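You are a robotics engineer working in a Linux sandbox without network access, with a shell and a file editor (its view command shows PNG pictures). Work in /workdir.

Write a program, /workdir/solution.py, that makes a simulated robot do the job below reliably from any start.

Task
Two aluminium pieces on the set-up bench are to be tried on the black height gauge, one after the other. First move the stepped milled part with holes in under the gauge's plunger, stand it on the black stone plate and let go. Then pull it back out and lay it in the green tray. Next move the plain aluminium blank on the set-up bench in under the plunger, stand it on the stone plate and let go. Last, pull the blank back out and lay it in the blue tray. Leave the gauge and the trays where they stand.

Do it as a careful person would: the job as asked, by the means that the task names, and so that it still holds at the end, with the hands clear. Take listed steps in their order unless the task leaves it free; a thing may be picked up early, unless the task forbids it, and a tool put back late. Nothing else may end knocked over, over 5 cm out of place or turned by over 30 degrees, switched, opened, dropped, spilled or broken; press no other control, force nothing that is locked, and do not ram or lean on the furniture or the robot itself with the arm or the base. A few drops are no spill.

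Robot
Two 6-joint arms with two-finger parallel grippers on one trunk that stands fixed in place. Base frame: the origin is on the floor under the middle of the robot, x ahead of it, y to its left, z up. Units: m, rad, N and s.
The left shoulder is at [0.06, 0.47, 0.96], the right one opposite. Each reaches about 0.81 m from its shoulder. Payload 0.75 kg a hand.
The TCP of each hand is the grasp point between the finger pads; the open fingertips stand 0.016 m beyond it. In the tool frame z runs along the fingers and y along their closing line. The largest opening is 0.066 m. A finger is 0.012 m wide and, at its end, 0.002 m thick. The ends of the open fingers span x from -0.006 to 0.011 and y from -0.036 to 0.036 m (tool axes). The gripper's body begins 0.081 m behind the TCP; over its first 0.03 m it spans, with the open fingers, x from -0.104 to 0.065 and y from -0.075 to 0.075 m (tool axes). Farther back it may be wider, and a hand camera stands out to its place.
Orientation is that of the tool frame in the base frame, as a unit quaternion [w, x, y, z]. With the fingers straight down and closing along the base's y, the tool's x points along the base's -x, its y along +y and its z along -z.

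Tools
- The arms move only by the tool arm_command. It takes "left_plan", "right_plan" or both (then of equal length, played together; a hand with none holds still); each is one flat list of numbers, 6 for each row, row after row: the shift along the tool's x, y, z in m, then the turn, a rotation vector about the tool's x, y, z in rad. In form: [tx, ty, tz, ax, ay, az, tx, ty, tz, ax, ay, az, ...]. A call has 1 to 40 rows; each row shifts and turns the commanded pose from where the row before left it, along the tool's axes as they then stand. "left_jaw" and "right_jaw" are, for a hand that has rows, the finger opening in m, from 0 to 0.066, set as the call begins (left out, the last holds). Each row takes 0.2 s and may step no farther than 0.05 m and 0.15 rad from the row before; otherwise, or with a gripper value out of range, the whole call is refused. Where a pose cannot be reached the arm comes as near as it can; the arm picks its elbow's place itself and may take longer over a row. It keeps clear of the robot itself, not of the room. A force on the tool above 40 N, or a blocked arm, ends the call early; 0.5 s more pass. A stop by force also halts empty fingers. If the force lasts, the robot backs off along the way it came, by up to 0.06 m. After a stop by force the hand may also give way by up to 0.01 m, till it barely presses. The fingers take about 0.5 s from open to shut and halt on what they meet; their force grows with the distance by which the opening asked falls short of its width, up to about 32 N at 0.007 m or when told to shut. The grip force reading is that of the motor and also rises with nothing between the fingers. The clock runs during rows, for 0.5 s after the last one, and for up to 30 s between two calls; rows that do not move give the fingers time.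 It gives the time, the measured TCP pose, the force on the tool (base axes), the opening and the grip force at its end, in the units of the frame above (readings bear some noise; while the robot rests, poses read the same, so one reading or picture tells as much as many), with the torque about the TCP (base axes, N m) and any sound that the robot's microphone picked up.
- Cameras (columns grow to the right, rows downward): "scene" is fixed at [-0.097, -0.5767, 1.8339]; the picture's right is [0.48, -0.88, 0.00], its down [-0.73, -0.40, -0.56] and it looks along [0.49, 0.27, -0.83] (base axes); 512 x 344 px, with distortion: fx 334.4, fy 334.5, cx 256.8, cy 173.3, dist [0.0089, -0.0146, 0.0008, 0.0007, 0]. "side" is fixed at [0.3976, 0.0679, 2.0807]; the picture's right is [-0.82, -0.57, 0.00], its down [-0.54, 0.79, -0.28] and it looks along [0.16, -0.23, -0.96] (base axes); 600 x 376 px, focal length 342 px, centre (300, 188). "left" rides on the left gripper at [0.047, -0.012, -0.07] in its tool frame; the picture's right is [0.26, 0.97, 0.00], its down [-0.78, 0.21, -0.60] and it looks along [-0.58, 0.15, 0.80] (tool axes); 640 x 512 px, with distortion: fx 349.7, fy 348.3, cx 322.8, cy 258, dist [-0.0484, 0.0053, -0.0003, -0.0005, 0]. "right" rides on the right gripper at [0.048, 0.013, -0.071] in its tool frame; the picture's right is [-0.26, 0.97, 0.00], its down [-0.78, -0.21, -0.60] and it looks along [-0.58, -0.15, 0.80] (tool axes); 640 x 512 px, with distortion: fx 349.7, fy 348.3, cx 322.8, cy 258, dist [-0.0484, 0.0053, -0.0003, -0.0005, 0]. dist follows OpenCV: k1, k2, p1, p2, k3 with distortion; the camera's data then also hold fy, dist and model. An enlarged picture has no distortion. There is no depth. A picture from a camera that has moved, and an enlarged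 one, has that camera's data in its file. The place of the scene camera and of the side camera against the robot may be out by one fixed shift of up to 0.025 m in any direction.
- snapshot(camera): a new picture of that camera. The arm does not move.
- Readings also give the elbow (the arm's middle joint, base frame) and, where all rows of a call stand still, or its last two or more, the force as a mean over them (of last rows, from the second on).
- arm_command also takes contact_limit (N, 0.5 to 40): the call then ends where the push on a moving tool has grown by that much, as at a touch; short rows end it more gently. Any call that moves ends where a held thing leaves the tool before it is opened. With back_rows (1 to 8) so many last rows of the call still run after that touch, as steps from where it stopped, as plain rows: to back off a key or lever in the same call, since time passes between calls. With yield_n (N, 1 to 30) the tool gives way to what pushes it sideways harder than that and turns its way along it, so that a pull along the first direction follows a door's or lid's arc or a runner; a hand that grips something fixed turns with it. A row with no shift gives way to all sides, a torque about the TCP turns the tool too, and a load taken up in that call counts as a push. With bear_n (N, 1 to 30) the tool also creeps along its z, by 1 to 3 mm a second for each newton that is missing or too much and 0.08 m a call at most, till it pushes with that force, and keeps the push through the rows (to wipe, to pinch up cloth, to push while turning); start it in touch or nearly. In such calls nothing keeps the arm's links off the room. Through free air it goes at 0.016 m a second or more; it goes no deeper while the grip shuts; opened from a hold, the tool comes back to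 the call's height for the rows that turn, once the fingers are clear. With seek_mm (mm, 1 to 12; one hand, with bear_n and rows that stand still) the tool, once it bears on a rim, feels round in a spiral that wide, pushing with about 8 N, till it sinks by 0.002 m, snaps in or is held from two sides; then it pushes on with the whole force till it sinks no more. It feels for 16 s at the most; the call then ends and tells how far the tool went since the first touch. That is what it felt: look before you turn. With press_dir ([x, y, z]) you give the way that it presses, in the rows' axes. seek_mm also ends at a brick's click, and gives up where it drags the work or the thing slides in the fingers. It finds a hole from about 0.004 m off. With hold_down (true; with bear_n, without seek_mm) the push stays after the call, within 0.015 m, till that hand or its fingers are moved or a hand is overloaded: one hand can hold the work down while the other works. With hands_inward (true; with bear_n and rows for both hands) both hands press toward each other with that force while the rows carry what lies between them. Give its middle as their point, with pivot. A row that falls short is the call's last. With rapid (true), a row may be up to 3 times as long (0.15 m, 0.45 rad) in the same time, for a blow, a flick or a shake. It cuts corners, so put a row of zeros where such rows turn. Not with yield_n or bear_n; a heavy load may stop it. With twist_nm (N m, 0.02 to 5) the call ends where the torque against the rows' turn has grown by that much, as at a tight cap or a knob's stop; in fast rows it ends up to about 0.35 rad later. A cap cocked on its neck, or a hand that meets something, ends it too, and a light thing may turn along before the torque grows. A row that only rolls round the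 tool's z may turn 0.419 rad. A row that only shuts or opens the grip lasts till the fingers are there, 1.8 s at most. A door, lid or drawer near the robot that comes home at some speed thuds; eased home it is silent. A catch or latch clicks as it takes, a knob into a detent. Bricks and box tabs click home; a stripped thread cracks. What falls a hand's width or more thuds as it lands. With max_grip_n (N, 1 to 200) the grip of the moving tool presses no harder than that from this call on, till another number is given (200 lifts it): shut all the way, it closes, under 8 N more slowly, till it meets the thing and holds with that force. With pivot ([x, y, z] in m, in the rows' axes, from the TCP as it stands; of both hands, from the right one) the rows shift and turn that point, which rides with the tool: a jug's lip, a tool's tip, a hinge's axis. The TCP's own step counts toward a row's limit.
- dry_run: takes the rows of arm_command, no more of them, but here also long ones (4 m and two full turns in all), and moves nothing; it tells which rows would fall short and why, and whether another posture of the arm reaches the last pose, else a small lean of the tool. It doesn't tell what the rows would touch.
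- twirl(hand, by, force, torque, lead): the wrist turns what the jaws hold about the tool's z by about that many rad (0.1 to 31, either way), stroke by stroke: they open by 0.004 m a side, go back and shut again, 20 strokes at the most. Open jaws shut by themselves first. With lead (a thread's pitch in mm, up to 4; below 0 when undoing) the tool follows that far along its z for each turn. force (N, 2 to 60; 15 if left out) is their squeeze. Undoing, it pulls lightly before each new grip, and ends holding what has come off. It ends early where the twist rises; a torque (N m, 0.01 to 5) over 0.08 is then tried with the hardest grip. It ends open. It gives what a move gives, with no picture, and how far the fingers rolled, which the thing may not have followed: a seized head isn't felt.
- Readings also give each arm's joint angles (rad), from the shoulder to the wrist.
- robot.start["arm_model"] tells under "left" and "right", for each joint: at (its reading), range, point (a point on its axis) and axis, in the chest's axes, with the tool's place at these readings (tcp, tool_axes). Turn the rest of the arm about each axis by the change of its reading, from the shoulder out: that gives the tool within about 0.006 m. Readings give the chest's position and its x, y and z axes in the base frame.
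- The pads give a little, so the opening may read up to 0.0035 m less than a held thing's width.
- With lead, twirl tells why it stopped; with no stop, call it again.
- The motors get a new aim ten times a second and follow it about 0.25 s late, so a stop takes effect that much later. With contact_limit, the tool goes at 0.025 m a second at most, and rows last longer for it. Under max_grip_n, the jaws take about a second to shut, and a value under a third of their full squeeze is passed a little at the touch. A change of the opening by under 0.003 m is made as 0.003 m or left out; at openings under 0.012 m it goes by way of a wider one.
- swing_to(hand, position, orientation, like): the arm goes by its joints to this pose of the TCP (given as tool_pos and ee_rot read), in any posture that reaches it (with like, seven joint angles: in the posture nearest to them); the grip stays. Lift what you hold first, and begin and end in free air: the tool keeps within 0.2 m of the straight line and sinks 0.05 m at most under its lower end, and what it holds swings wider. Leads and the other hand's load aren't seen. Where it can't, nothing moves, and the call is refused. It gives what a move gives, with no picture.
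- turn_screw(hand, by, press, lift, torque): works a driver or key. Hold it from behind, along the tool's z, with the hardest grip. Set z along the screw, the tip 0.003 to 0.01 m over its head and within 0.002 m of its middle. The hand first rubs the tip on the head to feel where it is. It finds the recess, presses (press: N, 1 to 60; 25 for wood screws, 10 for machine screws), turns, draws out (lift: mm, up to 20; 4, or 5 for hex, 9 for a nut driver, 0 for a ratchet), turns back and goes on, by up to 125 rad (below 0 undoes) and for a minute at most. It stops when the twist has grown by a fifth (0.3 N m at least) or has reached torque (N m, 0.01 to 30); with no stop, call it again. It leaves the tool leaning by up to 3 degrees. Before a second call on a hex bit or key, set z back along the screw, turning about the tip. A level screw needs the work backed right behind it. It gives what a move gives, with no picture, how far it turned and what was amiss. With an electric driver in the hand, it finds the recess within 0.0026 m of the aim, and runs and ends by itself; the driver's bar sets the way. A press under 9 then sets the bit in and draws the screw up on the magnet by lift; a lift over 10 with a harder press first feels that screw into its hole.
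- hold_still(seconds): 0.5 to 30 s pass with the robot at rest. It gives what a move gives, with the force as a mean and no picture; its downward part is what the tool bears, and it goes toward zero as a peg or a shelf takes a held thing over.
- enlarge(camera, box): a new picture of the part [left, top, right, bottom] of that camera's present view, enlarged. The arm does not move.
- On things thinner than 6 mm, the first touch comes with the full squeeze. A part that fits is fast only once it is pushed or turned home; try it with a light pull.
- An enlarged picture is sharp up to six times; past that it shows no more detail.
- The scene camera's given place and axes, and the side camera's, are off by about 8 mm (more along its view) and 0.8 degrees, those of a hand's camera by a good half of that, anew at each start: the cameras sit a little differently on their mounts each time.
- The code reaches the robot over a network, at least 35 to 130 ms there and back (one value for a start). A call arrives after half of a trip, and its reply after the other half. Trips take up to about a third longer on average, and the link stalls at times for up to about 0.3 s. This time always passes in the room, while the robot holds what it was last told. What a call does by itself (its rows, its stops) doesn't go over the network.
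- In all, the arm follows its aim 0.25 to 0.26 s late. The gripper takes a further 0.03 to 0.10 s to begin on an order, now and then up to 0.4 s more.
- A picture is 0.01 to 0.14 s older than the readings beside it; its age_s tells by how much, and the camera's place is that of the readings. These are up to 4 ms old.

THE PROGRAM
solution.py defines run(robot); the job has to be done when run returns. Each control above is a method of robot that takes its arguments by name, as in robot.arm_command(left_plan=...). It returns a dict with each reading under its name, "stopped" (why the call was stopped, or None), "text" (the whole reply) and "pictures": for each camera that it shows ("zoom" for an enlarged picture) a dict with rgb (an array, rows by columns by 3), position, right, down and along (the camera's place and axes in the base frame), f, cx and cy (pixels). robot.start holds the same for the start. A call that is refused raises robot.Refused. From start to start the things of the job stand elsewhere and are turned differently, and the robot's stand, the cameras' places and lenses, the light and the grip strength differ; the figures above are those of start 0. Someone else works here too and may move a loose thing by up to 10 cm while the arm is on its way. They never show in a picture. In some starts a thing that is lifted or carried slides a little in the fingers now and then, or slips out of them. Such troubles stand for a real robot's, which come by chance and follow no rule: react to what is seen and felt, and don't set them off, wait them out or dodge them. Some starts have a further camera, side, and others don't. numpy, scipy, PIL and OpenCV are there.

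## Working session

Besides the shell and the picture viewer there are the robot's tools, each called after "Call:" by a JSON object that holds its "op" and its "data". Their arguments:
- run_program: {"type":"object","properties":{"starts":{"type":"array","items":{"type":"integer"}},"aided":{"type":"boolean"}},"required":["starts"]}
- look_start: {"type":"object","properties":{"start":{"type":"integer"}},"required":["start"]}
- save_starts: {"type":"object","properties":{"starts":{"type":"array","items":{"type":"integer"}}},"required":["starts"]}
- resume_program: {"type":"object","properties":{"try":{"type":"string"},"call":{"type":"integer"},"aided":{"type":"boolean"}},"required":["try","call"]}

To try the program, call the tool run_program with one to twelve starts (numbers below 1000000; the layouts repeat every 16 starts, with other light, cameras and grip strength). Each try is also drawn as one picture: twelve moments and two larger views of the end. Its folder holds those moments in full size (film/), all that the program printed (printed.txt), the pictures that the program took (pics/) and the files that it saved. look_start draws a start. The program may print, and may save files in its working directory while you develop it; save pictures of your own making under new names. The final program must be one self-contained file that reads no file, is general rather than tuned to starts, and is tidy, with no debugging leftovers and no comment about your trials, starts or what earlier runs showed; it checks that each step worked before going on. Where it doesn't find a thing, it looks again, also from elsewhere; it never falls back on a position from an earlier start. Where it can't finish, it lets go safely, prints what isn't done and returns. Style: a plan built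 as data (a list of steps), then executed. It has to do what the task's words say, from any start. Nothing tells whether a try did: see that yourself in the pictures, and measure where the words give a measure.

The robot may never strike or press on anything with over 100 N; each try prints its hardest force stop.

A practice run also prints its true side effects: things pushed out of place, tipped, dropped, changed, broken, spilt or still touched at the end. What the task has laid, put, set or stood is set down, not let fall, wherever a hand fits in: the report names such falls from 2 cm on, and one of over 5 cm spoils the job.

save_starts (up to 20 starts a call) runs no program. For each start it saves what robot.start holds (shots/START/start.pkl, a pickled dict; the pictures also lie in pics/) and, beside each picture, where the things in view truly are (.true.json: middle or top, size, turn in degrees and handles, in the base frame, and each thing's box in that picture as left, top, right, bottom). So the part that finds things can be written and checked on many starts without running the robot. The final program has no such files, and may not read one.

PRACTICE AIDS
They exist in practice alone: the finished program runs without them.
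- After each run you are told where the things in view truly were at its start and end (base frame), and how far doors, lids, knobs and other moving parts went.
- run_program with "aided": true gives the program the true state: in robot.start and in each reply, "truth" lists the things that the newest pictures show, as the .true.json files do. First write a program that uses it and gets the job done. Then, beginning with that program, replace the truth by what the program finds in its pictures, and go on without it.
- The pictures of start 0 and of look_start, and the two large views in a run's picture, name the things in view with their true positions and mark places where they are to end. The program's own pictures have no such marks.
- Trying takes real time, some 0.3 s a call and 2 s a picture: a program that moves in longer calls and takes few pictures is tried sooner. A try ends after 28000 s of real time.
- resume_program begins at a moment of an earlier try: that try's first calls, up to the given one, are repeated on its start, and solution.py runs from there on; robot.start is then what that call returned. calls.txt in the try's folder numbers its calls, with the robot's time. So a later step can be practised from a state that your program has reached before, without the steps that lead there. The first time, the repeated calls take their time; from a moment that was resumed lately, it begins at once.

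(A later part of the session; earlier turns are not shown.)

```bash
cd /workdir && cat src/e_arm.py src/f_plan.py
```

```text
# --------------------------------------------------------------------------
# Moving an arm
# --------------------------------------------------------------------------

class Setback(Exception):
    """Something did not go as planned; the step may be tried again."""


class Overload(Setback):
    """An arm has stopped because of the force on it."""


Held = namedtuple("Held", "body hold width")  # hold is the tool's pose in the body's frame


def friction(joints, load):
    """How far each joint's aim has to lead it to make it go backward (first row) and forward (second row)."""
    lifting = 0.03 + 0.03 * np.sin(joints[1])
    leads = np.array([[-0.003, -lifting, -0.014, -0.004, -0.006, -0.003], [0.003, -0.002, 0.004, 0.005, 0.004, 0.003]])
    return leads - load * np.array([0.0, 0.028, 0.013, 0.0, 0.006, 0.0])


class Arm:
    """An arm with its hand and camera. Joints are as they read; poses are where the tool truly is."""

    LOW = np.array([-1.5, -0.6, 0.25, -2.5, 0.17, -2.8])
    HIGH = np.array([1.5, 1.5, 2.45, 2.5, 2.1, 2.8])
    LEVERS = np.array([0.7, 0.6, 0.45, 0.2, 0.2, 0.2])
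    OFFSET_DOUBT = np.array([1.6, 1.0, 1.5, 4.0, 2.0, 3.0]) * DEGREE
    LOCAL_DOUBT = np.array([0.0025] * 3 + [0.009] * 3)
    STRENGTH = 14.5  # N m that the shoulder can be trusted to raise

    def __init__(self, robot, side, chart):
        self.robot, self.side, self.map = robot, side, chart
        self.chain = Chain(robot.start["arm_model"][side], np.array(robot.start["chest position"]))
        self.read(robot.start)
        self.aim = self.last_look = self.chain.pose(self.joints)
        self.bias = np.zeros((2, 6))  # what the joints need beyond friction()
        self.errors = np.zeros(12)  # offsets of the joints, then a nudge of the tool that holds only nearby
        self.mount = self.given_mount = inverse(self.aim) @ camera_pose(robot.start["pictures"][side])
        self.mount_quality = 0.0
        self.held = None
        self.load = 0.0  # kg that the hand bears; below zero it presses down
        self.points = hand_points(side, OPEN)
        chart.loosen(self, np.r_[self.OFFSET_DOUBT, self.LOCAL_DOUBT])

    def read(self, reply):
        rotation = Rotation.from_quat(np.roll(reply[self.side + "_ee_rot"], -1)).as_matrix()
        self.joints = self.chain.joints(frame(rotation, reply[self.side + "_tool_pos"]))
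        self.gap = reply[self.side + "_finger_gap"]

    def pose_at(self, joints, errors=None):
        errors = self.errors if errors is None else errors
        return nudged(self.chain.pose(joints + errors[:6]), errors[6:])

    @property
    def pose(self):
        return self.pose_at(self.joints)

    def distance(self, points):
        return np.linalg.norm((points - self.chain.shoulder)[..., :2], axis=-1)

    def joints_for(self, poses, least_bend=0.27):
        """Joints for the poses; out of reach, those that come nearest."""
        return self.chain.joints(nudged(poses, -self.errors[6:]), least_bend + self.errors[2]) - self.errors[:6]

    def effort(self, poses, load=0.0, least_bend=0.1):
        """A cost that grows as the elbow or the wrist straightens, and is infinite beyond the joints' limits."""
        joints = self.joints_for(poses, least_bend)
        cost = (np.maximum(0.75 - joints[..., 2], 0) / 0.35) ** 2 + (np.maximum(0.5 - joints[..., 4], 0) / 0.25) ** 2
        cost += load * (np.maximum(0.9 - joints[..., 2], 0) / 0.1) ** 2
        return np.where(((joints > self.LOW) & (joints < self.HIGH)).all(-1), cost, np.inf)

    def overstrain(self, joints, load):
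        """By how much the torque of the arm's weight and its load is beyond the shoulder's strength."""
        reach = self.distance(self.chain.pose(joints)[..., :3, 3])
        return np.maximum(5.5 * np.sin(joints[..., 1]) + (11.3 + 9.8 * load) * reach - self.STRENGTH, 0.0)

    def slopes(self):
        camera = self.pose @ self.mount
        return np.column_stack([difference(self.pose_at(self.joints, self.errors + step) @ self.mount, camera)
                                for step in np.eye(12) * 1e-5]) / 1e-5

    def adjust(self, change):
        self.errors = self.errors + change

    def view(self):
        """A picture from the hand. The fingers in it show how the camera sits on the hand, and are then covered."""
        picture = self.robot.snapshot(camera=self.side)["pictures"][self.side]
        reading = camera_pose(picture) @ inverse(self.given_mount)
        keep = np.exp(-separation(reading, self.last_look) / 0.2)
        self.joints, self.last_look = self.chain.joints(reading), reading
        self.errors[6:] *= keep
        self.map.loosen(self, np.r_[[0.0005] * 6, self.LOCAL_DOUBT * np.sqrt(1 - keep ** 2)], np.repeat([1.0, keep], 6))
        if self.mount_quality < 0.85:
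            prior = np.diag(np.repeat([0.003, 0.006, 1e-6, 1e-6], 3) ** 2)
            fingers = {seen_fingers(self.side, self.gap): frame()}
            fit = find_camera(View(picture, self, self.given_mount), prior, fingers)
            if fit.overall > self.mount_quality:
                self.mount, self.mount_quality = fit.camera, fit.overall
        view = View(picture, self, self.pose @ self.mount, 0.625)
        for side in (1, -1):
            view.cover(apply(self.pose, finger_corners(self.gap, side)))
        if self.held:
            view.cover(apply(self.pose @ inverse(self.held.hold), self.held.body.points), 8)
        return view

    def send(self, aims, **options):
        """Command the arm through the poses, in rows that are short enough."""
        rows = []
        for aim in aims:
            for pose in straight(self.aim, aim, 0.028)[1:]:
                step, self.aim = inverse(self.aim) @ pose, pose
                rows.append(np.r_[step[:3, 3], turn_vector(step[:3, :3])])
        for first in range(0, len(rows), 40):
            plan = np.ravel(rows[first:first + 40]).tolist()
            reply = self.robot.arm_command(**{self.side + "_plan": plan}, **options)
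            self.read(reply)
            trouble = reply["stopped"] or next((key for key in reply if "reach" in key), None)
            if trouble:
                self.anchor()
                raise (Overload if "force" in trouble else Setback)(f"the {self.side} arm was held up: {trouble}")

    def anchor(self):
        """Set the robot's aim to where the arm stands, so that it is known."""
        self.aim = self.chain.pose(self.joints)
        orientation = np.roll(Rotation.from_matrix(self.aim[:3, :3]).as_quat(), 1).tolist()
        try:
            self.read(self.robot.swing_to(hand=self.side, position=self.aim[:3, 3].tolist(), orientation=orientation))
        except self.robot.Refused:
            pass

    def follow(self, route, pace, learn=True):
        """Go through the joints of the route. A stretched arm may read its own friction as a bump; it tries on."""
        for tries_left in (2, 1, 0):
            try:
                return self.drive(route, pace, learn)
            except Overload:
                if not tries_left or self.joints[2] > 0.85:
                    raise
                route = route[np.linalg.norm((route - self.joints) * self.LEVERS, axis=1).argmin():]

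    def drive(self, route, pace, learn):
        """Command the route, easing in and out, and lead each joint by as much as it will trail."""
        if self.load > 0 and self.overstrain(self.joints, self.load) and route[-1, 1] > self.joints[1] - 0.04:
            route = self.chain.leant(route, self.joints[1])
        route = np.vstack([self.joints, route])
        lengths = np.r_[0.0, np.cumsum(np.linalg.norm(np.diff(route, axis=0) * self.LEVERS, axis=1))]
        shares = (1 - np.cos(np.linspace(0, np.pi, int(1.6 * lengths[-1] / pace) + 3))) / 2
        goals = np.column_stack([np.interp(shares * lengths[-1], lengths, column) for column in route.T])
        at, run, aims = self.joints, np.zeros(6), []
        for goal in goals[1:]:
            step = np.where(np.abs(goal - at) > 0.001, goal - at, 0.0)
            run = np.where(step * run < 0, step, run + step)
            backward, forward = friction(goal, self.load) + self.bias
            leads = (forward + backward) / 2 + np.sign(run) * (forward - backward) / 2
            aims += [at + leads] * (not aims)
            at = at + step
            aims.append(at + leads)
        self.send(self.chain.pose(np.array(aims + aims[-1:])))
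        if learn:
            missed = np.array([run < 0, run > 0]) * np.clip(at - self.joints, -0.02, 0.02)
            self.bias = np.clip(self.bias + missed, -0.03, 0.03)

    def settle(self, pose, tolerance=0.0015, tries=4):
        """Close in on a pose that the arm has come near."""
        goal = self.joints_for(pose)
        for _ in range(tries):
            if separation(self.pose, self.pose_at(goal), 0.05) < tolerance:
                break
            self.follow(goal[None], 0.01)

    def line(self, pose, pace=0.015, learn=True):
        self.follow(self.joints_for(straight(self.pose, pose, 0.01)[1:]), pace, learn)

    def reach(self, pose, tolerance=0.0015):
        self.line(pose)
        self.settle(pose, tolerance)

    def jaw(self, opening, force=200.0):
        self.send([self.aim] * 4, **{self.side + "_jaw": opening}, max_grip_n=force)


# --------------------------------------------------------------------------
# Choosing grips and ways
# --------------------------------------------------------------------------

STAND_OFF = 0.075  # how far back along its fingers a hand begins an approach
PLUNGER_RISE = 0.024
Motion = namedtuple("Motion", "cost arm lifting hold width way goal", defaults=(np.inf,) + (None,) * 6)


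def clearance(points, poses, obstacles):
    """For each pose, how far the points that it carries stay from the obstacles and from the bench."""
    moved = apply(poses, points)
    return np.min([moved[..., 2] - BENCH] + [body.distance(moved) for body in obstacles], axis=0).min(-1)


def cramp(room, wanted=0.014):
    """A cost that grows as room gets scarce."""
    return np.where(room < 0.003, np.inf, (np.maximum(wanted - room, 0) / 0.005) ** 2)


def least(things, costs, count):
    """At most that many of the things, those of least finite cost, and their costs."""
    best = np.argsort(costs)[:min(np.isfinite(costs).sum(), count)]
    return things[best], costs[best]


def cheapest(costs, surcharge):
    """The least total of a cost and its surcharge, and its index; surcharges are worked out only as needed."""
    order = least(np.arange(len(costs)), costs, 8000)[0]
    best = np.inf, 0
    for first in range(0, len(order), 200):
        batch = order[first:first + 200]
        if costs[batch[0]] >= best[0]:
            break
        totals = costs[batch] + surcharge(batch)
        best = min(best, (totals.min(), batch[totals.argmin()]))
    return best


def pad_pose(point, heading, dip):
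    """The tool's pose that has the fingers touch at the point."""
    return tool_pose(point, heading, dip) @ inverse(PAD)


def squared(hold):
    """A hold of a piece once the shutting fingers have turned the piece square to them."""
    pad = (hold @ PAD)[..., :3, 3]
    return upright(pad, -wrapped(bearing(hold[..., 1]), np.pi / 2)) @ shifted(hold, -pad)


def leaving_effort(arm, poses):
    """The effort of drawing the hand back along its fingers from the poses; its last part need not be exact."""
    return 0.3 * arm.effort(backed(poses, 0.025)) + 0.2 * arm.effort(backed(poses, STAND_OFF), least_bend=0.3)


def approach_effort(arm, poses, load=0.0):
    return arm.effort(poses, load) + leaving_effort(arm, poses)


def approach_room(arm, poses, obstacles):
    return clearance(arm.points, np.array([poses, backed(poses, 0.035)]), obstacles).min(0)


def holds(arm, piece, pose, lifting, obstacles):
    """The arm's best holds of a piece at that pose, and their costs. One that is only slid may be held off centre."""
    quarters = (0, 1, 2, 3) if piece.length < OPEN - 0.009 else (0, 2)
    skews = span(-15, 15, 7.5) if lifting or pose[2, 3] < BENCH + PLATE_TOP / 2 else [0.0]
    dips = (20, 25, 30, 35, 40, 45, 50, 57, 65, 73, 81, 88) if lifting else span(16, 46, 2.5)
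    quarter, skew, dip, back = combinations(quarters, skews, dips, span(0.0, 0.033, 0.0055))
    across = quarter % 2 == 1
    points = UP * (piece.height - 0.011) - back[:, None] * level(quarter * np.pi / 2)
    grips = pad_pose(points, quarter * np.pi / 2 + skew * DEGREE, dip * DEGREE)
    costs = (skew / 9) ** 2 + across + (back / (0.007 if lifting else 0.022)) ** 2 + ((dip - 55) / 50) ** 2
    costs += approach_effort(arm, pose @ grips, piece.mass * lifting)
    costs[(back > np.where(across, piece.width, piece.length) / 2 - 0.005) | (across & (skew != 0))] = np.inf
    grips, costs = least(grips, costs, 400)
    return least(grips, costs + cramp(approach_room(arm, pose @ grips, obstacles)), 90)


def plan_motion(arm, piece, pose, routes, route_costs, lifting, obstacles):
    """The arm's best Motion to bring a piece from pose along one of the routes. Lifted, it may land a bit tilted.

    A route is a row of poses of the piece. The Motion's hold is the tool's pose in the piece's frame, width is the
    opening that this takes, and way holds the tool's poses along the route.
    """
    grips, grip_costs = holds(arm, piece, pose, lifting, obstacles)
    routes = np.concatenate([routes, routes @ upright(np.zeros(3), np.pi)])
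    tilts = np.array([0.0, -5.0, 5.0, -10.0, 10.0] if lifting else [0.0])
    tilted = squared(grips) @ (PAD @ frame(turn(LEFT, tilts * DEGREE)) @ inverse(PAD))[:, None]
    ways = routes[:, None, None] @ tilted[:, :, None]
    yawing = wrapped(bearing(routes[:, -1, :, 0]) - bearing(pose[:, 0]))
    first = arm.joints_for(pose @ grips)
    changes = arm.joints_for(ways) - first[:, None]
    rolling, raising = np.abs(changes[..., 3::2]).max((-1, -2)), np.maximum(-changes[..., -1, 1], 0) * lifting
    costs = np.tile(route_costs, 2)[:, None, None] + (tilts[:, None] / 7) ** 2 + grip_costs
    costs += arm.effort(ways, piece.mass * (lifting or routes.shape[1] > 1)).max(-1)
    costs += np.minimum(arm.overstrain(first, piece.mass) / 0.2, raising / 0.015) ** 2
    costs += (yawing[:, None, None] ** 2 + (rolling / 1.5) ** 4) * (0.2 if lifting else 2.0)
    across = np.abs(grips[:, 1, 1]) < 0.7
    if routes.shape[1] > 1:
        costs[..., across] = np.inf
    ways, shut = ways.reshape(-1, *routes.shape[1:]), hand_points(arm.side, piece.width)
    skirt = piece.raised[piece.raised[:, 2] == piece.raised[:, 2].min()]

    def surcharge(batch):
        way, grip = ways[batch], grips[batch % len(grips)]
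        rooms = [approach_room(arm, way[:, -1], obstacles), clearance(shut, way, obstacles).min(1)]
        for share in () if lifting else (0.0, 0.35, 0.7):
            passing = partway(pose @ grip, way[:, 0], share)
            rooms.append(clearance(shut, passing, obstacles))
            rooms.append(clearance(skirt, passing @ inverse(squared(grip)), obstacles) + 0.014 * (1 - share))
        return leaving_effort(arm, way[:, -1]) + cramp(np.min(rooms, axis=0))

    cost, best = cheapest(costs.ravel(), surcharge)
    if np.isinf(cost):
        return Motion()
    route, _, grip = np.unravel_index(best, costs.shape)
    width = piece.length if across[grip] else piece.width
    return Motion(cost, arm, lifting, grips[grip], width, ways[best], routes[route, -1])


def loose_holds(arm, piece, obstacles):
    """The arm's best holds of a fallen piece, across any two of its faces and from any side; their costs and widths."""
    grips, costs, widths = [], [], []
    for solid in np.unique([piece.solids[0], block(piece.width, piece.length, 0.0, piece.height)], axis=0):
        for axis in np.flatnonzero((solid[3:6] > 0.01) & (2 * solid[3:6] < OPEN - 0.009)):
            steps, room = span(-0.015, 0.015, 0.005), np.maximum(solid[3:6] - 0.007, 0.0) * (np.arange(3) != axis)
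            pads = np.column_stack(combinations(steps, steps, steps)) + piece.middle
            pads = np.unique(np.clip(pads, solid[:3] - room, solid[:3] + room), axis=0)
            square = np.roll(np.eye(3), axis - 1, axis=0)
            attitudes = np.array([square, square @ turn(UP, np.pi)])[:, None] @ turn(LEFT, span(0, 350, 10) * DEGREE)
            grips.append((frame(attitudes, pads[:, None, None]) @ inverse(PAD)).reshape(-1, 4, 4))
            levers = np.linalg.norm(np.delete(pads - piece.middle, axis, axis=1), axis=1)
            costs.append(np.repeat((levers * piece.mass / 0.0025) ** 2, 72))
            widths.append(np.full(72 * len(pads), 2 * solid[3 + axis]))
    grips, costs, widths = map(np.concatenate, (grips, costs, widths))
    poses = piece.pose @ grips
    costs += approach_effort(arm, poses, piece.mass) + np.where(poses[:, 2, 2] < -0.2, 0.0, np.inf)
    order, costs = least(np.arange(len(grips)), costs, 900)
    for width in np.unique(widths):
        alike = widths[order] == width
        fingers = apply(grips[order[alike]], hand_points(arm.side, width + 0.008))
        costs[alike] += cramp(distance_to(piece.solids, fingers).min(1), 0.0)
    order, costs = least(order, costs + cramp(approach_room(arm, poses[order], obstacles)), 120)
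    return grips[order], costs, widths[order]


def plan_righting(arm, piece, goals, goal_costs, obstacles):
    """The arm's best Motion to lift a fallen piece and turn it to one of the goals."""
    grips, grip_costs, widths = loose_holds(arm, piece, obstacles)
    ends = goals[:, None] @ grips
    rolling = np.abs(arm.joints_for(ends) - arm.joints_for(piece.pose @ grips))[..., 3::2].max(-1)
    costs = goal_costs[:, None] + grip_costs + arm.effort(ends, piece.mass) + (rolling / 1.5) ** 2
    costs[ends[..., 2, 2] > -0.3] = np.inf
    ends = ends.reshape(-1, 4, 4)

    def surcharge(batch):
        start, end = piece.pose @ grips[batch % len(grips)], ends[batch]
        passing = [arm.effort(shifted(partway(start, end, share), UP * 0.07)) for share in span(0.0, 0.9, 0.1)]
        return np.max(passing, axis=0) + leaving_effort(arm, end) + cramp(approach_room(arm, end, obstacles))

    cost, best = cheapest(costs.ravel(), surcharge)
    if np.isinf(cost):
        return Motion()
    goal, grip = divmod(best, len(grips))
    return Motion(cost, arm, True, grips[grip], widths[grip], ends[best, None], goals[goal])


def best_of(motions):
    return min(motions, key=lambda motion: motion.cost, default=Motion())


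def tipping_routes(piece, pose, goals, costs, gauge):
    """Routes from pose to the goals on which a piece lifts the plunger by itself, and their costs."""
    leans, beyond, lifts = np.transpose([(0, -15, 0), *piece.tipping, (0, 1000 * piece.width / 2, 0)])
    pivots = frame(position=-np.outer(np.sign(leans), LEFT) * piece.solids[0, 4])
    route, mirror = frame(turn(AHEAD, -leans * DEGREE)) @ pivots, np.diag([1.0, -1.0, 1.0, 1.0])
    route[:, 1, 3] += beyond / 1000 - apply(route, (0.0, piece.width / 2, piece.height))[:, 1]
    route[:, 2, 3] += lifts / 1000
    route[0, 0, 3] = -piece.length / 2 - 0.01
    routes = np.concatenate([goals @ route, goals @ mirror @ route @ mirror])
    firsts = routes[:, 0, :3, 3]
    lead_in = shifted(pose, np.array([0.3, 0.6])[:, None, None] * (firsts - pose[:3, 3]))
    room = clearance(piece.raised, lead_in, [gauge]).min(0)
    costs = np.tile(costs, 2) + cramp(room, 0.01) + (np.linalg.norm(firsts - pose[:3, 3], axis=1) / 0.05) ** 2
    return least(routes, costs, 60)


def free_goals(piece, goals, costs, obstacles):
    """The best of the goals where the piece has room to stand, as routes of one pose, and their costs."""
    return least(goals[:, None], costs + cramp(clearance(piece.raised, goals, obstacles)), 300)


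def carrying_way(arm, end, obstacles):
    """Joints from above the hand to above end that keep it and its piece low but clear; None if there are none.

    The way bows toward the robot to pass what is tall, and dips the hand to keep the wrist from straightening.
    Where the load is too much for the shoulder, the elbow does the lifting.
    """
    piece = arm.held.body
    points = np.vstack([arm.points, apply(inverse(arm.held.hold), piece.points)])
    lifts, line = span(0.012, 0.08, 0.004), straight(arm.pose, end, 0.012)
    steps = np.arange(len(line))
    middle = np.sin(steps / steps[-1] * np.pi).clip(0) ** 0.6
    lean = min(arm.joints[1], arm.joints_for(end)[1]) if arm.overstrain(arm.joints, piece.mass) else -np.pi
    best = np.inf, None
    for extra, bow, dip in sorted((20 * bow + dip / 15, bow, dip) for bow in span(0, 0.1, 0.02) for dip in (0, 9, 18)):
        if extra >= best[0]:
            break
        way = shifted(line @ frame(turn(LEFT, dip * DEGREE * middle)), -np.outer(middle, AHEAD * bow))
        joints = arm.chain.leant(arm.joints_for(shifted(way[:, None], np.outer(lifts, UP))), lean)
        poses = arm.pose_at(joints)
        room = np.minimum(clearance(points, poses, obstacles), 0.019)
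        lowest = (room >= room.max(1, keepdims=True) - 0.002).argmax(1)
        chosen = steps, (lowest - 2 * (np.abs(steps[:, None] - steps) - 1).clip(0)).max(1)
        cost = extra + cramp(room[chosen].min(), 0.017) + 0.5 * arm.effort(poses[chosen], piece.mass).mean()
        if cost < best[0]:
            best = cost, joints[chosen]
    return best[1]


def drawn_back(arm, joints):
    """Joints that have the hand steeper, higher and nearer the shoulder."""
    pose = arm.pose_at(joints)
    position = pose[:3, 3] + UP * 0.06 - 0.08 * level(joints[0])
    heading = joints[0] + 0.6 * wrapped(bearing(pose[:, 1]) - np.pi / 2 - joints[0])
    return arm.joints_for(tool_pose(position, heading, 60 * DEGREE), least_bend=0.5)


def resting(arm):
    return arm.chain.joints(tool_pose(arm.chain.shoulder + (0.3, 0.0, 0.15), 0.0, 75 * DEGREE))


def leg(arm, start, end):
    """Joints from start to end, with the hand going straight where the arm can do that smoothly."""
    joints = arm.joints_for(straight(arm.pose_at(start), arm.pose_at(end), 0.01))
    smooth = np.abs(np.diff(joints, axis=0)).max() < 0.25 and joints[:, 4].min() > arm.LOW[4]
    return joints if smooth else np.linspace(start, end, 30)


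def travelling_way(arm, goal, obstacles):
    """Joints on a way to the goal for an empty hand, with as few detours as leave room enough."""
    leave, enter = drawn_back(arm, arm.joints), drawn_back(arm, goal)
    wanted = min(0.028, clearance(arm.points, arm.pose_at(np.array([arm.joints, goal])), obstacles).min() - 0.003)
    best = -np.inf, None
    for stops in ([], [leave], [enter], [leave, enter], [leave, drawn_back(arm, leave), drawn_back(arm, enter), enter],
                  [leave, resting(arm), enter]):
        route = np.vstack([leg(arm, start, end) for start, end in zip([arm.joints, *stops], [*stops, goal])])
        room = clearance(arm.points, arm.pose_at(route), obstacles).min()
        if room >= wanted:
            return route
        best = max(best, (room, route), key=lambda way: way[0])
    if best[0] < min(0.008, wanted - 0.002):
        raise Setback(f"there is no free way for the {arm.side} hand")
    return best[1]


def viewpoint(arm, point, distance, obstacles):
    """Joints from which the hand's camera has the point in plain view, about that far ahead of the fingers."""
    swing, dip, extra = combinations((0, -12, 12, -25, 25), span(35, 75, 5), span(0.0, 0.15, 0.025))
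    poses = tool_pose(point, bearing(point - arm.chain.shoulder) + swing * DEGREE, dip * DEGREE)
    poses = poses @ frame(position=np.outer(distance + extra, (0.22, 0.0, -1.0)))
    costs = arm.effort(poses) + (swing / 25) ** 2 + ((dip - 60) / 15) ** 2 + extra / 0.04
    cost, best = cheapest(costs, lambda batch: cramp(clearance(arm.points, poses[batch], obstacles), 0.035))
    return arm.joints_for(poses[best]) if np.isfinite(cost) else None


def plunger_hold(arm, gauge, obstacles):
    """A pose that grips the plunger by its knob and from which it can be lifted; None if there is none."""
    heading, dip = combinations(span(-60, 60, 4), span(2, 38, 4))
    poses = backed(pad_pose(gauge.place + UP * KNOB_HEIGHT, heading * DEGREE, dip * DEGREE), -0.002)
    ends = np.array([poses, shifted(poses, UP * PLUNGER_RISE)])
    costs = approach_effort(arm, ends).mean(0) + (dip / 40) ** 2
    cost, best = cheapest(costs, lambda batch: cramp(approach_room(arm, ends[:, batch], obstacles).min(0), 0.018))
    return poses[best] if np.isfinite(cost) else None


def plan_push(arm, piece, obstacles):
    """The first and last pose, in the piece's frame, of a push on its near side that turns it; or None."""
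    end, swing, dip = combinations((-1, 1), span(-30, 30, 10) * DEGREE, span(35, 65, 5) * DEGREE)
    shoulder = piece.local(arm.chain.shoulder)
    near = np.sign(shoulder[1])
    heading = -near * np.pi / 2 + swing
    points = np.outer(end, AHEAD) * (piece.length / 2 - 0.012) + LEFT * near * piece.width / 2 + UP * 0.024
    pushes = np.array([pad_pose(points - LEFT * near * way, heading, dip) for way in (-0.018, 0.03)])
    poses = piece.pose @ pushes
    costs = approach_effort(arm, poses[0]) + arm.effort(poses[1]) + (swing / 0.3) ** 2 + end * shoulder[0] / 0.03
    cost, best = cheapest(costs, lambda batch: cramp(approach_room(arm, poses[:, batch], obstacles).min(0)))
    return pushes[:, best] if np.isfinite(cost) else None
```

```bash
cd /workdir && sed -n 1,270p src/g_job.py
```

```text
# --------------------------------------------------------------------------
# The job
# --------------------------------------------------------------------------

PLATE_YAWS = span(-67.5, 105, 7.5) * DEGREE
TIPPING_COST = 15.0  # tipping a piece in under the plunger is for where the left hand cannot lift that
STRIP = np.column_stack(combinations(0.64, span(-0.8, 0.6, 0.2), BENCH))  # tiles of the bench within reach


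class Job:
    """The steps of the job. Each says whether a look has shown it to be done."""

    def __init__(self, robot):
        self.gauge = Gauge()
        self.things = {thing.name: thing for thing in (
            Tray("blue tray", 2), self.gauge, Tray("green tray", 1), milled_part(), blank())}
        self.map = Map(list(self.things.values()))
        self.cameras = [FixedCamera(robot, name, self.map) for name in ("scene", "side")
                        if name in robot.start["pictures"]]
        self.arms = self.right, self.left = [Arm(robot, side, self.map) for side in ("right", "left")]
        self.acquainted = set()

    # Steps

    def get_ready(self):
        """Swing each arm ahead by its waist alone, which takes it out of any doorway, and bring it to rest."""
        for arm in self.arms:
            for joints in (arm.joints * (0, 1, 1, 1, 1, 1), resting(arm)):
                arm.follow(joints[None], 0.04, learn=False)
            arm.anchor()
        return True

    def survey(self):
        pictures = {}
        for thing in self.things.values():
            if thing.pose is None:
                self.find(thing, pictures)
        return True

    def stand_on_plate(self, piece, tray):
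        """Stand the piece before the plunger, turned so that it can be slid in and pulled out again."""
        self.get_bearings(self.right)
        goals = self.plunger_goals(piece, tray)
        starts = self.gauge.pose @ upright((-0.05, -0.042, PLATE_TOP), PLATE_YAWS)
        costs = np.minimum([self.helped_entry(piece, start, goals).cost for start in starts], 60.0)
        if costs.min() > TIPPING_COST:
            costs = np.minimum(costs, [self.tipped_entry(piece, start, goals).cost for start in starts])
        self.carry(piece, lambda: self.plate_goals(piece, self.right, costs))
        return self.stands_on(piece, self.gauge)

    def slide_under(self, piece, tray):
        """Slide the piece in while the left hand holds the plunger up; where that cannot be done, tip it in."""
        def plan(entry):
            return entry(piece, piece.pose, self.plunger_goals(piece, tray))

        if self.is_under_plunger(piece):
            return True
        helped, tipped = plan(self.helped_entry).cost, plan(self.tipped_entry).cost
        if not self.stands_on(piece, self.gauge) or np.isinf(min(helped, tipped)):
            self.stand_on_plate(piece, tray)
            raise Setback(f"the {piece.name} had to be stood before the plunger again")
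        if helped < tipped:
            self.lift_plunger()
        arm = self.move(piece, lambda: plan(self.helped_entry if helped < tipped else self.tipped_entry)).arm
        self.let_go()
        self.look_at(arm or self.right, piece)
        return self.is_under_plunger(piece)

    def pull_out(self, piece, tray):
        """Slide the piece out, if possible toward the arm that is to carry it on."""
        def plan():
            motions = (self.best_motion(piece, piece.pose, self.plate_goals(piece, arm), False) for arm in arms)
            return next((motion for motion in motions if motion.cost < 25), Motion())

        arms = self.carrier(tray), self.other(self.carrier(tray))
        if not self.is_clear_of_plunger(piece):
            self.look_at(self.move(piece, plan).arm or arms[0], piece)
        return self.is_clear_of_plunger(piece)

    def lay(self, piece, tray):
        """Carry the piece to the tray; from where no one arm can do that, by way of the plate."""
        if not self.pull_out(piece, tray):
            return False
        self.look_at(self.carrier(tray), tray)
        direct = self.best_motion(piece, piece.pose, self.tray_goals(piece, tray))
        if direct.arm is None and not self.stands_on(piece, self.gauge):
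            self.carry(piece, lambda: self.plate_goals(piece, self.carrier(tray)))
        self.carry(piece, lambda: self.tray_goals(piece, tray))
        return self.stands_on(piece, tray)

    def stand_clear(self):
        for arm in self.arms:
            self.rest(arm)
        return True

    # Where the pieces are, and where they may go

    @staticmethod
    def stands_on(piece, stand):
        if isinstance(stand, Tray):
            return stand.margin(apply(piece.pose, piece.points)).min() > 0.0
        return stand.margin(piece.place) > 0.004

    def is_under_plunger(self, piece):
        x, y, _ = np.abs(piece.local(self.gauge.place))
        return x < piece.length / 2 - 0.005 and y < piece.width / 2 - 0.005

    def is_clear_of_plunger(self, piece):
        return piece.distance(self.gauge.place + UP * PLUNGER_TIP) > 0.008

    def nearest_arm(self, body):
        return min(self.arms, key=lambda arm: arm.distance(body.place))

    def other(self, arm):
        return self.left if arm is self.right else self.right

    def carrier(self, tray):
        """The arm that takes a piece from the gauge to the tray."""
        return self.nearest_arm(tray if self.left.distance(self.gauge.place) < 0.8 else self.gauge)

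    def plunger_goals(self, piece, tray):
        """Poses of the piece under the plunger, best if central and if it is easy to pull out again."""
        yaw, short = combinations(span(-60, 85, 5) * DEGREE, span(0.0, piece.length / 2 - 0.012, 0.006))
        goals = self.gauge.pose @ upright(UP * PLATE_TOP - short[:, None] * level(yaw), yaw)
        pulls = [holds(self.carrier(tray), piece, goal, False, [self.gauge])[1].min(initial=np.inf) for goal in goals]
        return least(goals[:, None], pulls + (short / 0.01) ** 2, len(goals))

    def plate_goals(self, piece, arm, yaw_costs=np.zeros(len(PLATE_YAWS))):
        """Poses on the plate that are clear of the plunger, toward the arm's side."""
        x, y, turns = combinations(span(-0.06, -0.02, 0.008), span(-0.05, 0.06, 0.008), range(len(PLATE_YAWS)))
        goals = self.gauge.pose @ upright(np.c_[x, y, np.full(len(x), PLATE_TOP)], PLATE_YAWS[turns])
        places = goals[:, :3, 3]
        beyond = arm.distance(places) - min(arm.distance(self.gauge.place) - 0.06, 0.71)
        costs = (np.maximum(0.028 - self.gauge.margin(places), 0) / 0.009) ** 2 + (beyond / 0.02) ** 2
        return free_goals(piece, goals, costs + yaw_costs[turns], self.map.placed(but=piece))

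    def tray_goals(self, piece, tray):
        x, y, yaws = combinations(span(-0.075, 0.075, 0.025), span(-0.066, 0.066, 0.022), span(0, 165, 15) * DEGREE)
        goals = tray.pose @ upright(np.c_[x, y, np.full(len(x), TRAY_FLOOR)], yaws)
        return free_goals(piece, goals, (x ** 2 + y ** 2) / 0.05 ** 2, self.map.placed(but=piece))

    def handy_goals(self, piece):
        """Poses close to where the piece is that point at a shoulder, at an easy distance from it."""
        arm = self.nearest_arm(piece)
        heading = bearing(piece.place - arm.chain.shoulder)
        out, swing = combinations(span(-0.03, 0.09, 0.03), span(-60, 60, 15) * DEGREE)
        places = piece.place + np.outer(out, level(heading))
        costs = (swing / (25 * DEGREE)) ** 2 + ((arm.distance(places) - 0.63) / 0.04) ** 2
        costs[self.map.floor(places) != self.map.floor(piece.place)] = np.inf
        return free_goals(piece, upright(places, heading + swing), costs, self.map.placed(but=piece))

    def righting_goals(self, piece):
        """Poses in the nearest tray, tipped on an edge: best those from which the piece comes to stand."""
        trays = [thing for thing in self.map.bodies if isinstance(thing, Tray)]
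        tray = min(trays, key=lambda tray: np.linalg.norm(tray.place - piece.place))
        angles = np.outer((1, -1), (0, 15, 30, 42, 90, 105, 138, 150, 165, 180)).ravel() * DEGREE
        attitudes = frame(np.vstack([turn(AHEAD, angles), turn(LEFT, angles)])) @ frame(position=-piece.middle)
        attitudes = shifted(attitudes, -np.outer(apply(attitudes, piece.points)[..., 2].min(1), UP))
        x, y, yaws = combinations((-0.045, 0.0, 0.045), (-0.04, 0.04), span(0, 165, 15) * DEGREE)
        spots = tray.pose @ upright(np.c_[x, y, np.full(len(x), TRAY_FLOOR)], yaws)
        goals = (spots[:, None] @ attitudes).reshape(-1, 4, 4)
        goals = np.concatenate([goals, goals @ upright(np.zeros(3), np.pi)])
        leans = piece.lean(goals) / DEGREE
        others = [body for body in self.map.placed(but=piece) if body is not tray]
        costs = np.where(leans < 45, (leans / 20) ** 2, 40 + leans / 5)
        return goals, costs + cramp(clearance(piece.points, shifted(goals, UP * 0.03), others), 0.03)

    def helped_entry(self, piece, pose, goals):
        """The right hand's best Motion in under the plunger, with the left hand holding that up."""
        hold = self.left.pose if self.left.held else plunger_hold(self.left, self.gauge, [self.gauge])
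        if hold is None:
            return Motion()
        return plan_motion(self.right, piece, pose, *goals, False, [self.gauge, hand_body("left", KNOB_WIDTH, hold)])

    def tipped_entry(self, piece, pose, goals):
        """The best Motion in under the plunger for one hand alone."""
        routes, costs = tipping_routes(piece, pose, *goals, self.gauge)
        arm = self.nearest_arm(self.gauge)
        return plan_motion(arm, piece, pose, routes, costs + TIPPING_COST, False, self.obstacles(arm, piece))

    def best_motion(self, piece, pose, goals, lifting=True):
        return best_of(plan_motion(arm, piece, pose, *goals, lifting, self.obstacles(arm, piece)) for arm in self.arms)

    # Looking

    def views(self, near, pictures):
        """Views of each tile of the bench, nearest first: from the fixed cameras, and then from the hands."""
        tiles = sorted(STRIP, key=lambda tile: np.linalg.norm(tile - near))
        for camera in self.cameras:
            for tile in tiles:
                key = camera, tile[1]
                if key not in pictures:
                    pictures[key] = camera.enlarged(tile, 0.2)
                if pictures[key]:
                    yield camera.view(pictures[key]), tile
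        for tile in tiles:
            arm = min(self.arms, key=lambda arm: arm.distance(tile))
            joints = viewpoint(arm, tile, 0.3, self.obstacles(arm))
            if joints is not None:
                self.travel(arm, joints)
                yield arm.view(), tile

    def find(self, body, pictures=None):
        """Search the whole bench for a body, beginning where it was last seen, or else by the other things."""
        self.stand_clear()
        self.map.misses[body] += [] if body.pose is None else [body.place]
        known = [body.place] if body.pose is not None else [thing.place for thing in self.map.placed()][:1]
        best, score = None, SEEN
        for view, tile in self.views((known or [STRIP.mean(0)])[0], {} if pictures is None else pictures):
            fit = self.map.search(view, body, tile, 0.16 if view.eye in self.arms else 0.14)
            if fit and merit(fit, body) > score:
                best, score = fit, merit(fit, body)
            if score > SURE or (best and view.eye in self.arms):
                break
        if best is None:
            raise Setback(f"the {body.name} is not to be found")
        self.map.adopt(best, body)
        if isinstance(body, Piece):
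            self.map.loosen(body, body.doubt(0.015, 0.1))

    def find_fallen(self, piece):
        """Find a piece that may lie any way up near its place, by what all the cameras show of it together."""
        self.stand_clear()
        pictures = {camera: camera.enlarged(piece.place, 0.14) for camera in self.cameras}
        looks = [self.map.look(camera.view(picture), piece) for camera, picture in pictures.items() if picture]
        arm = self.nearest_arm(piece)
        for arm, distance in ((self.other(arm), 0.22), (arm, 0.22), (arm, 0.15)):
            joints = viewpoint(arm, piece.place + UP * 0.02, distance, self.obstacles(arm))
            if joints is not None:
                self.get_bearings(arm)
                self.travel(arm, joints)
                looks.append(self.map.look(self.hand_view(arm), piece))
        if not (looks and self.map.search_fallen(looks, piece, 0.1)):
            self.find(piece)
        piece.fallen = False

    def hand_view(self, arm):
        view = arm.view()
        view.screens = {hand: hand.pose for hand in self.obstacles(arm) if hand not in self.map.bodies}
        return view

    def glance(self, arm):
        """Where a hand has brought a piece near the gauge, let the gauge show where that hand is."""
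        if self.gauge.margin(arm.pose[:3, 3]) > -0.04:
            fit = self.map.fit(self.hand_view(arm), {self.gauge: self.gauge.pose})
            if fit.overall - fit.strain > SURE:
                self.map.learn(fit)

    def look_at(self, arm, body, distance=0.14):
        """Have the arm's camera see a body: close up, then from farther off, then where a search finds it."""
        self.get_bearings(arm)
        if isinstance(body, Piece):
            self.map.loosen(body, body.doubt(0.004, 0.03), keep=1.0)
        for attempt in range(6):
            if attempt == 2 and isinstance(body, Piece):
                self.find_fallen(body)
                if body.is_tilted:
                    raise Setback(f"the {body.name} has fallen over")
            elif attempt in (2, 4):
                self.find(body)
            point = body.place + UP * (PLUNGER_TIP if body is self.gauge else 0.02)
            joints = viewpoint(arm, point, distance + 0.07 * (attempt % 2), self.obstacles(arm))
            if joints is None:
                raise Setback(f"the {body.name} is out of the {arm.side} hand's sight")
            self.travel(arm, joints)
            if self.map.sight(self.hand_view(arm), body, 0.12):
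                return
        raise Setback(f"the {body.name} is not where it seemed to be")
```

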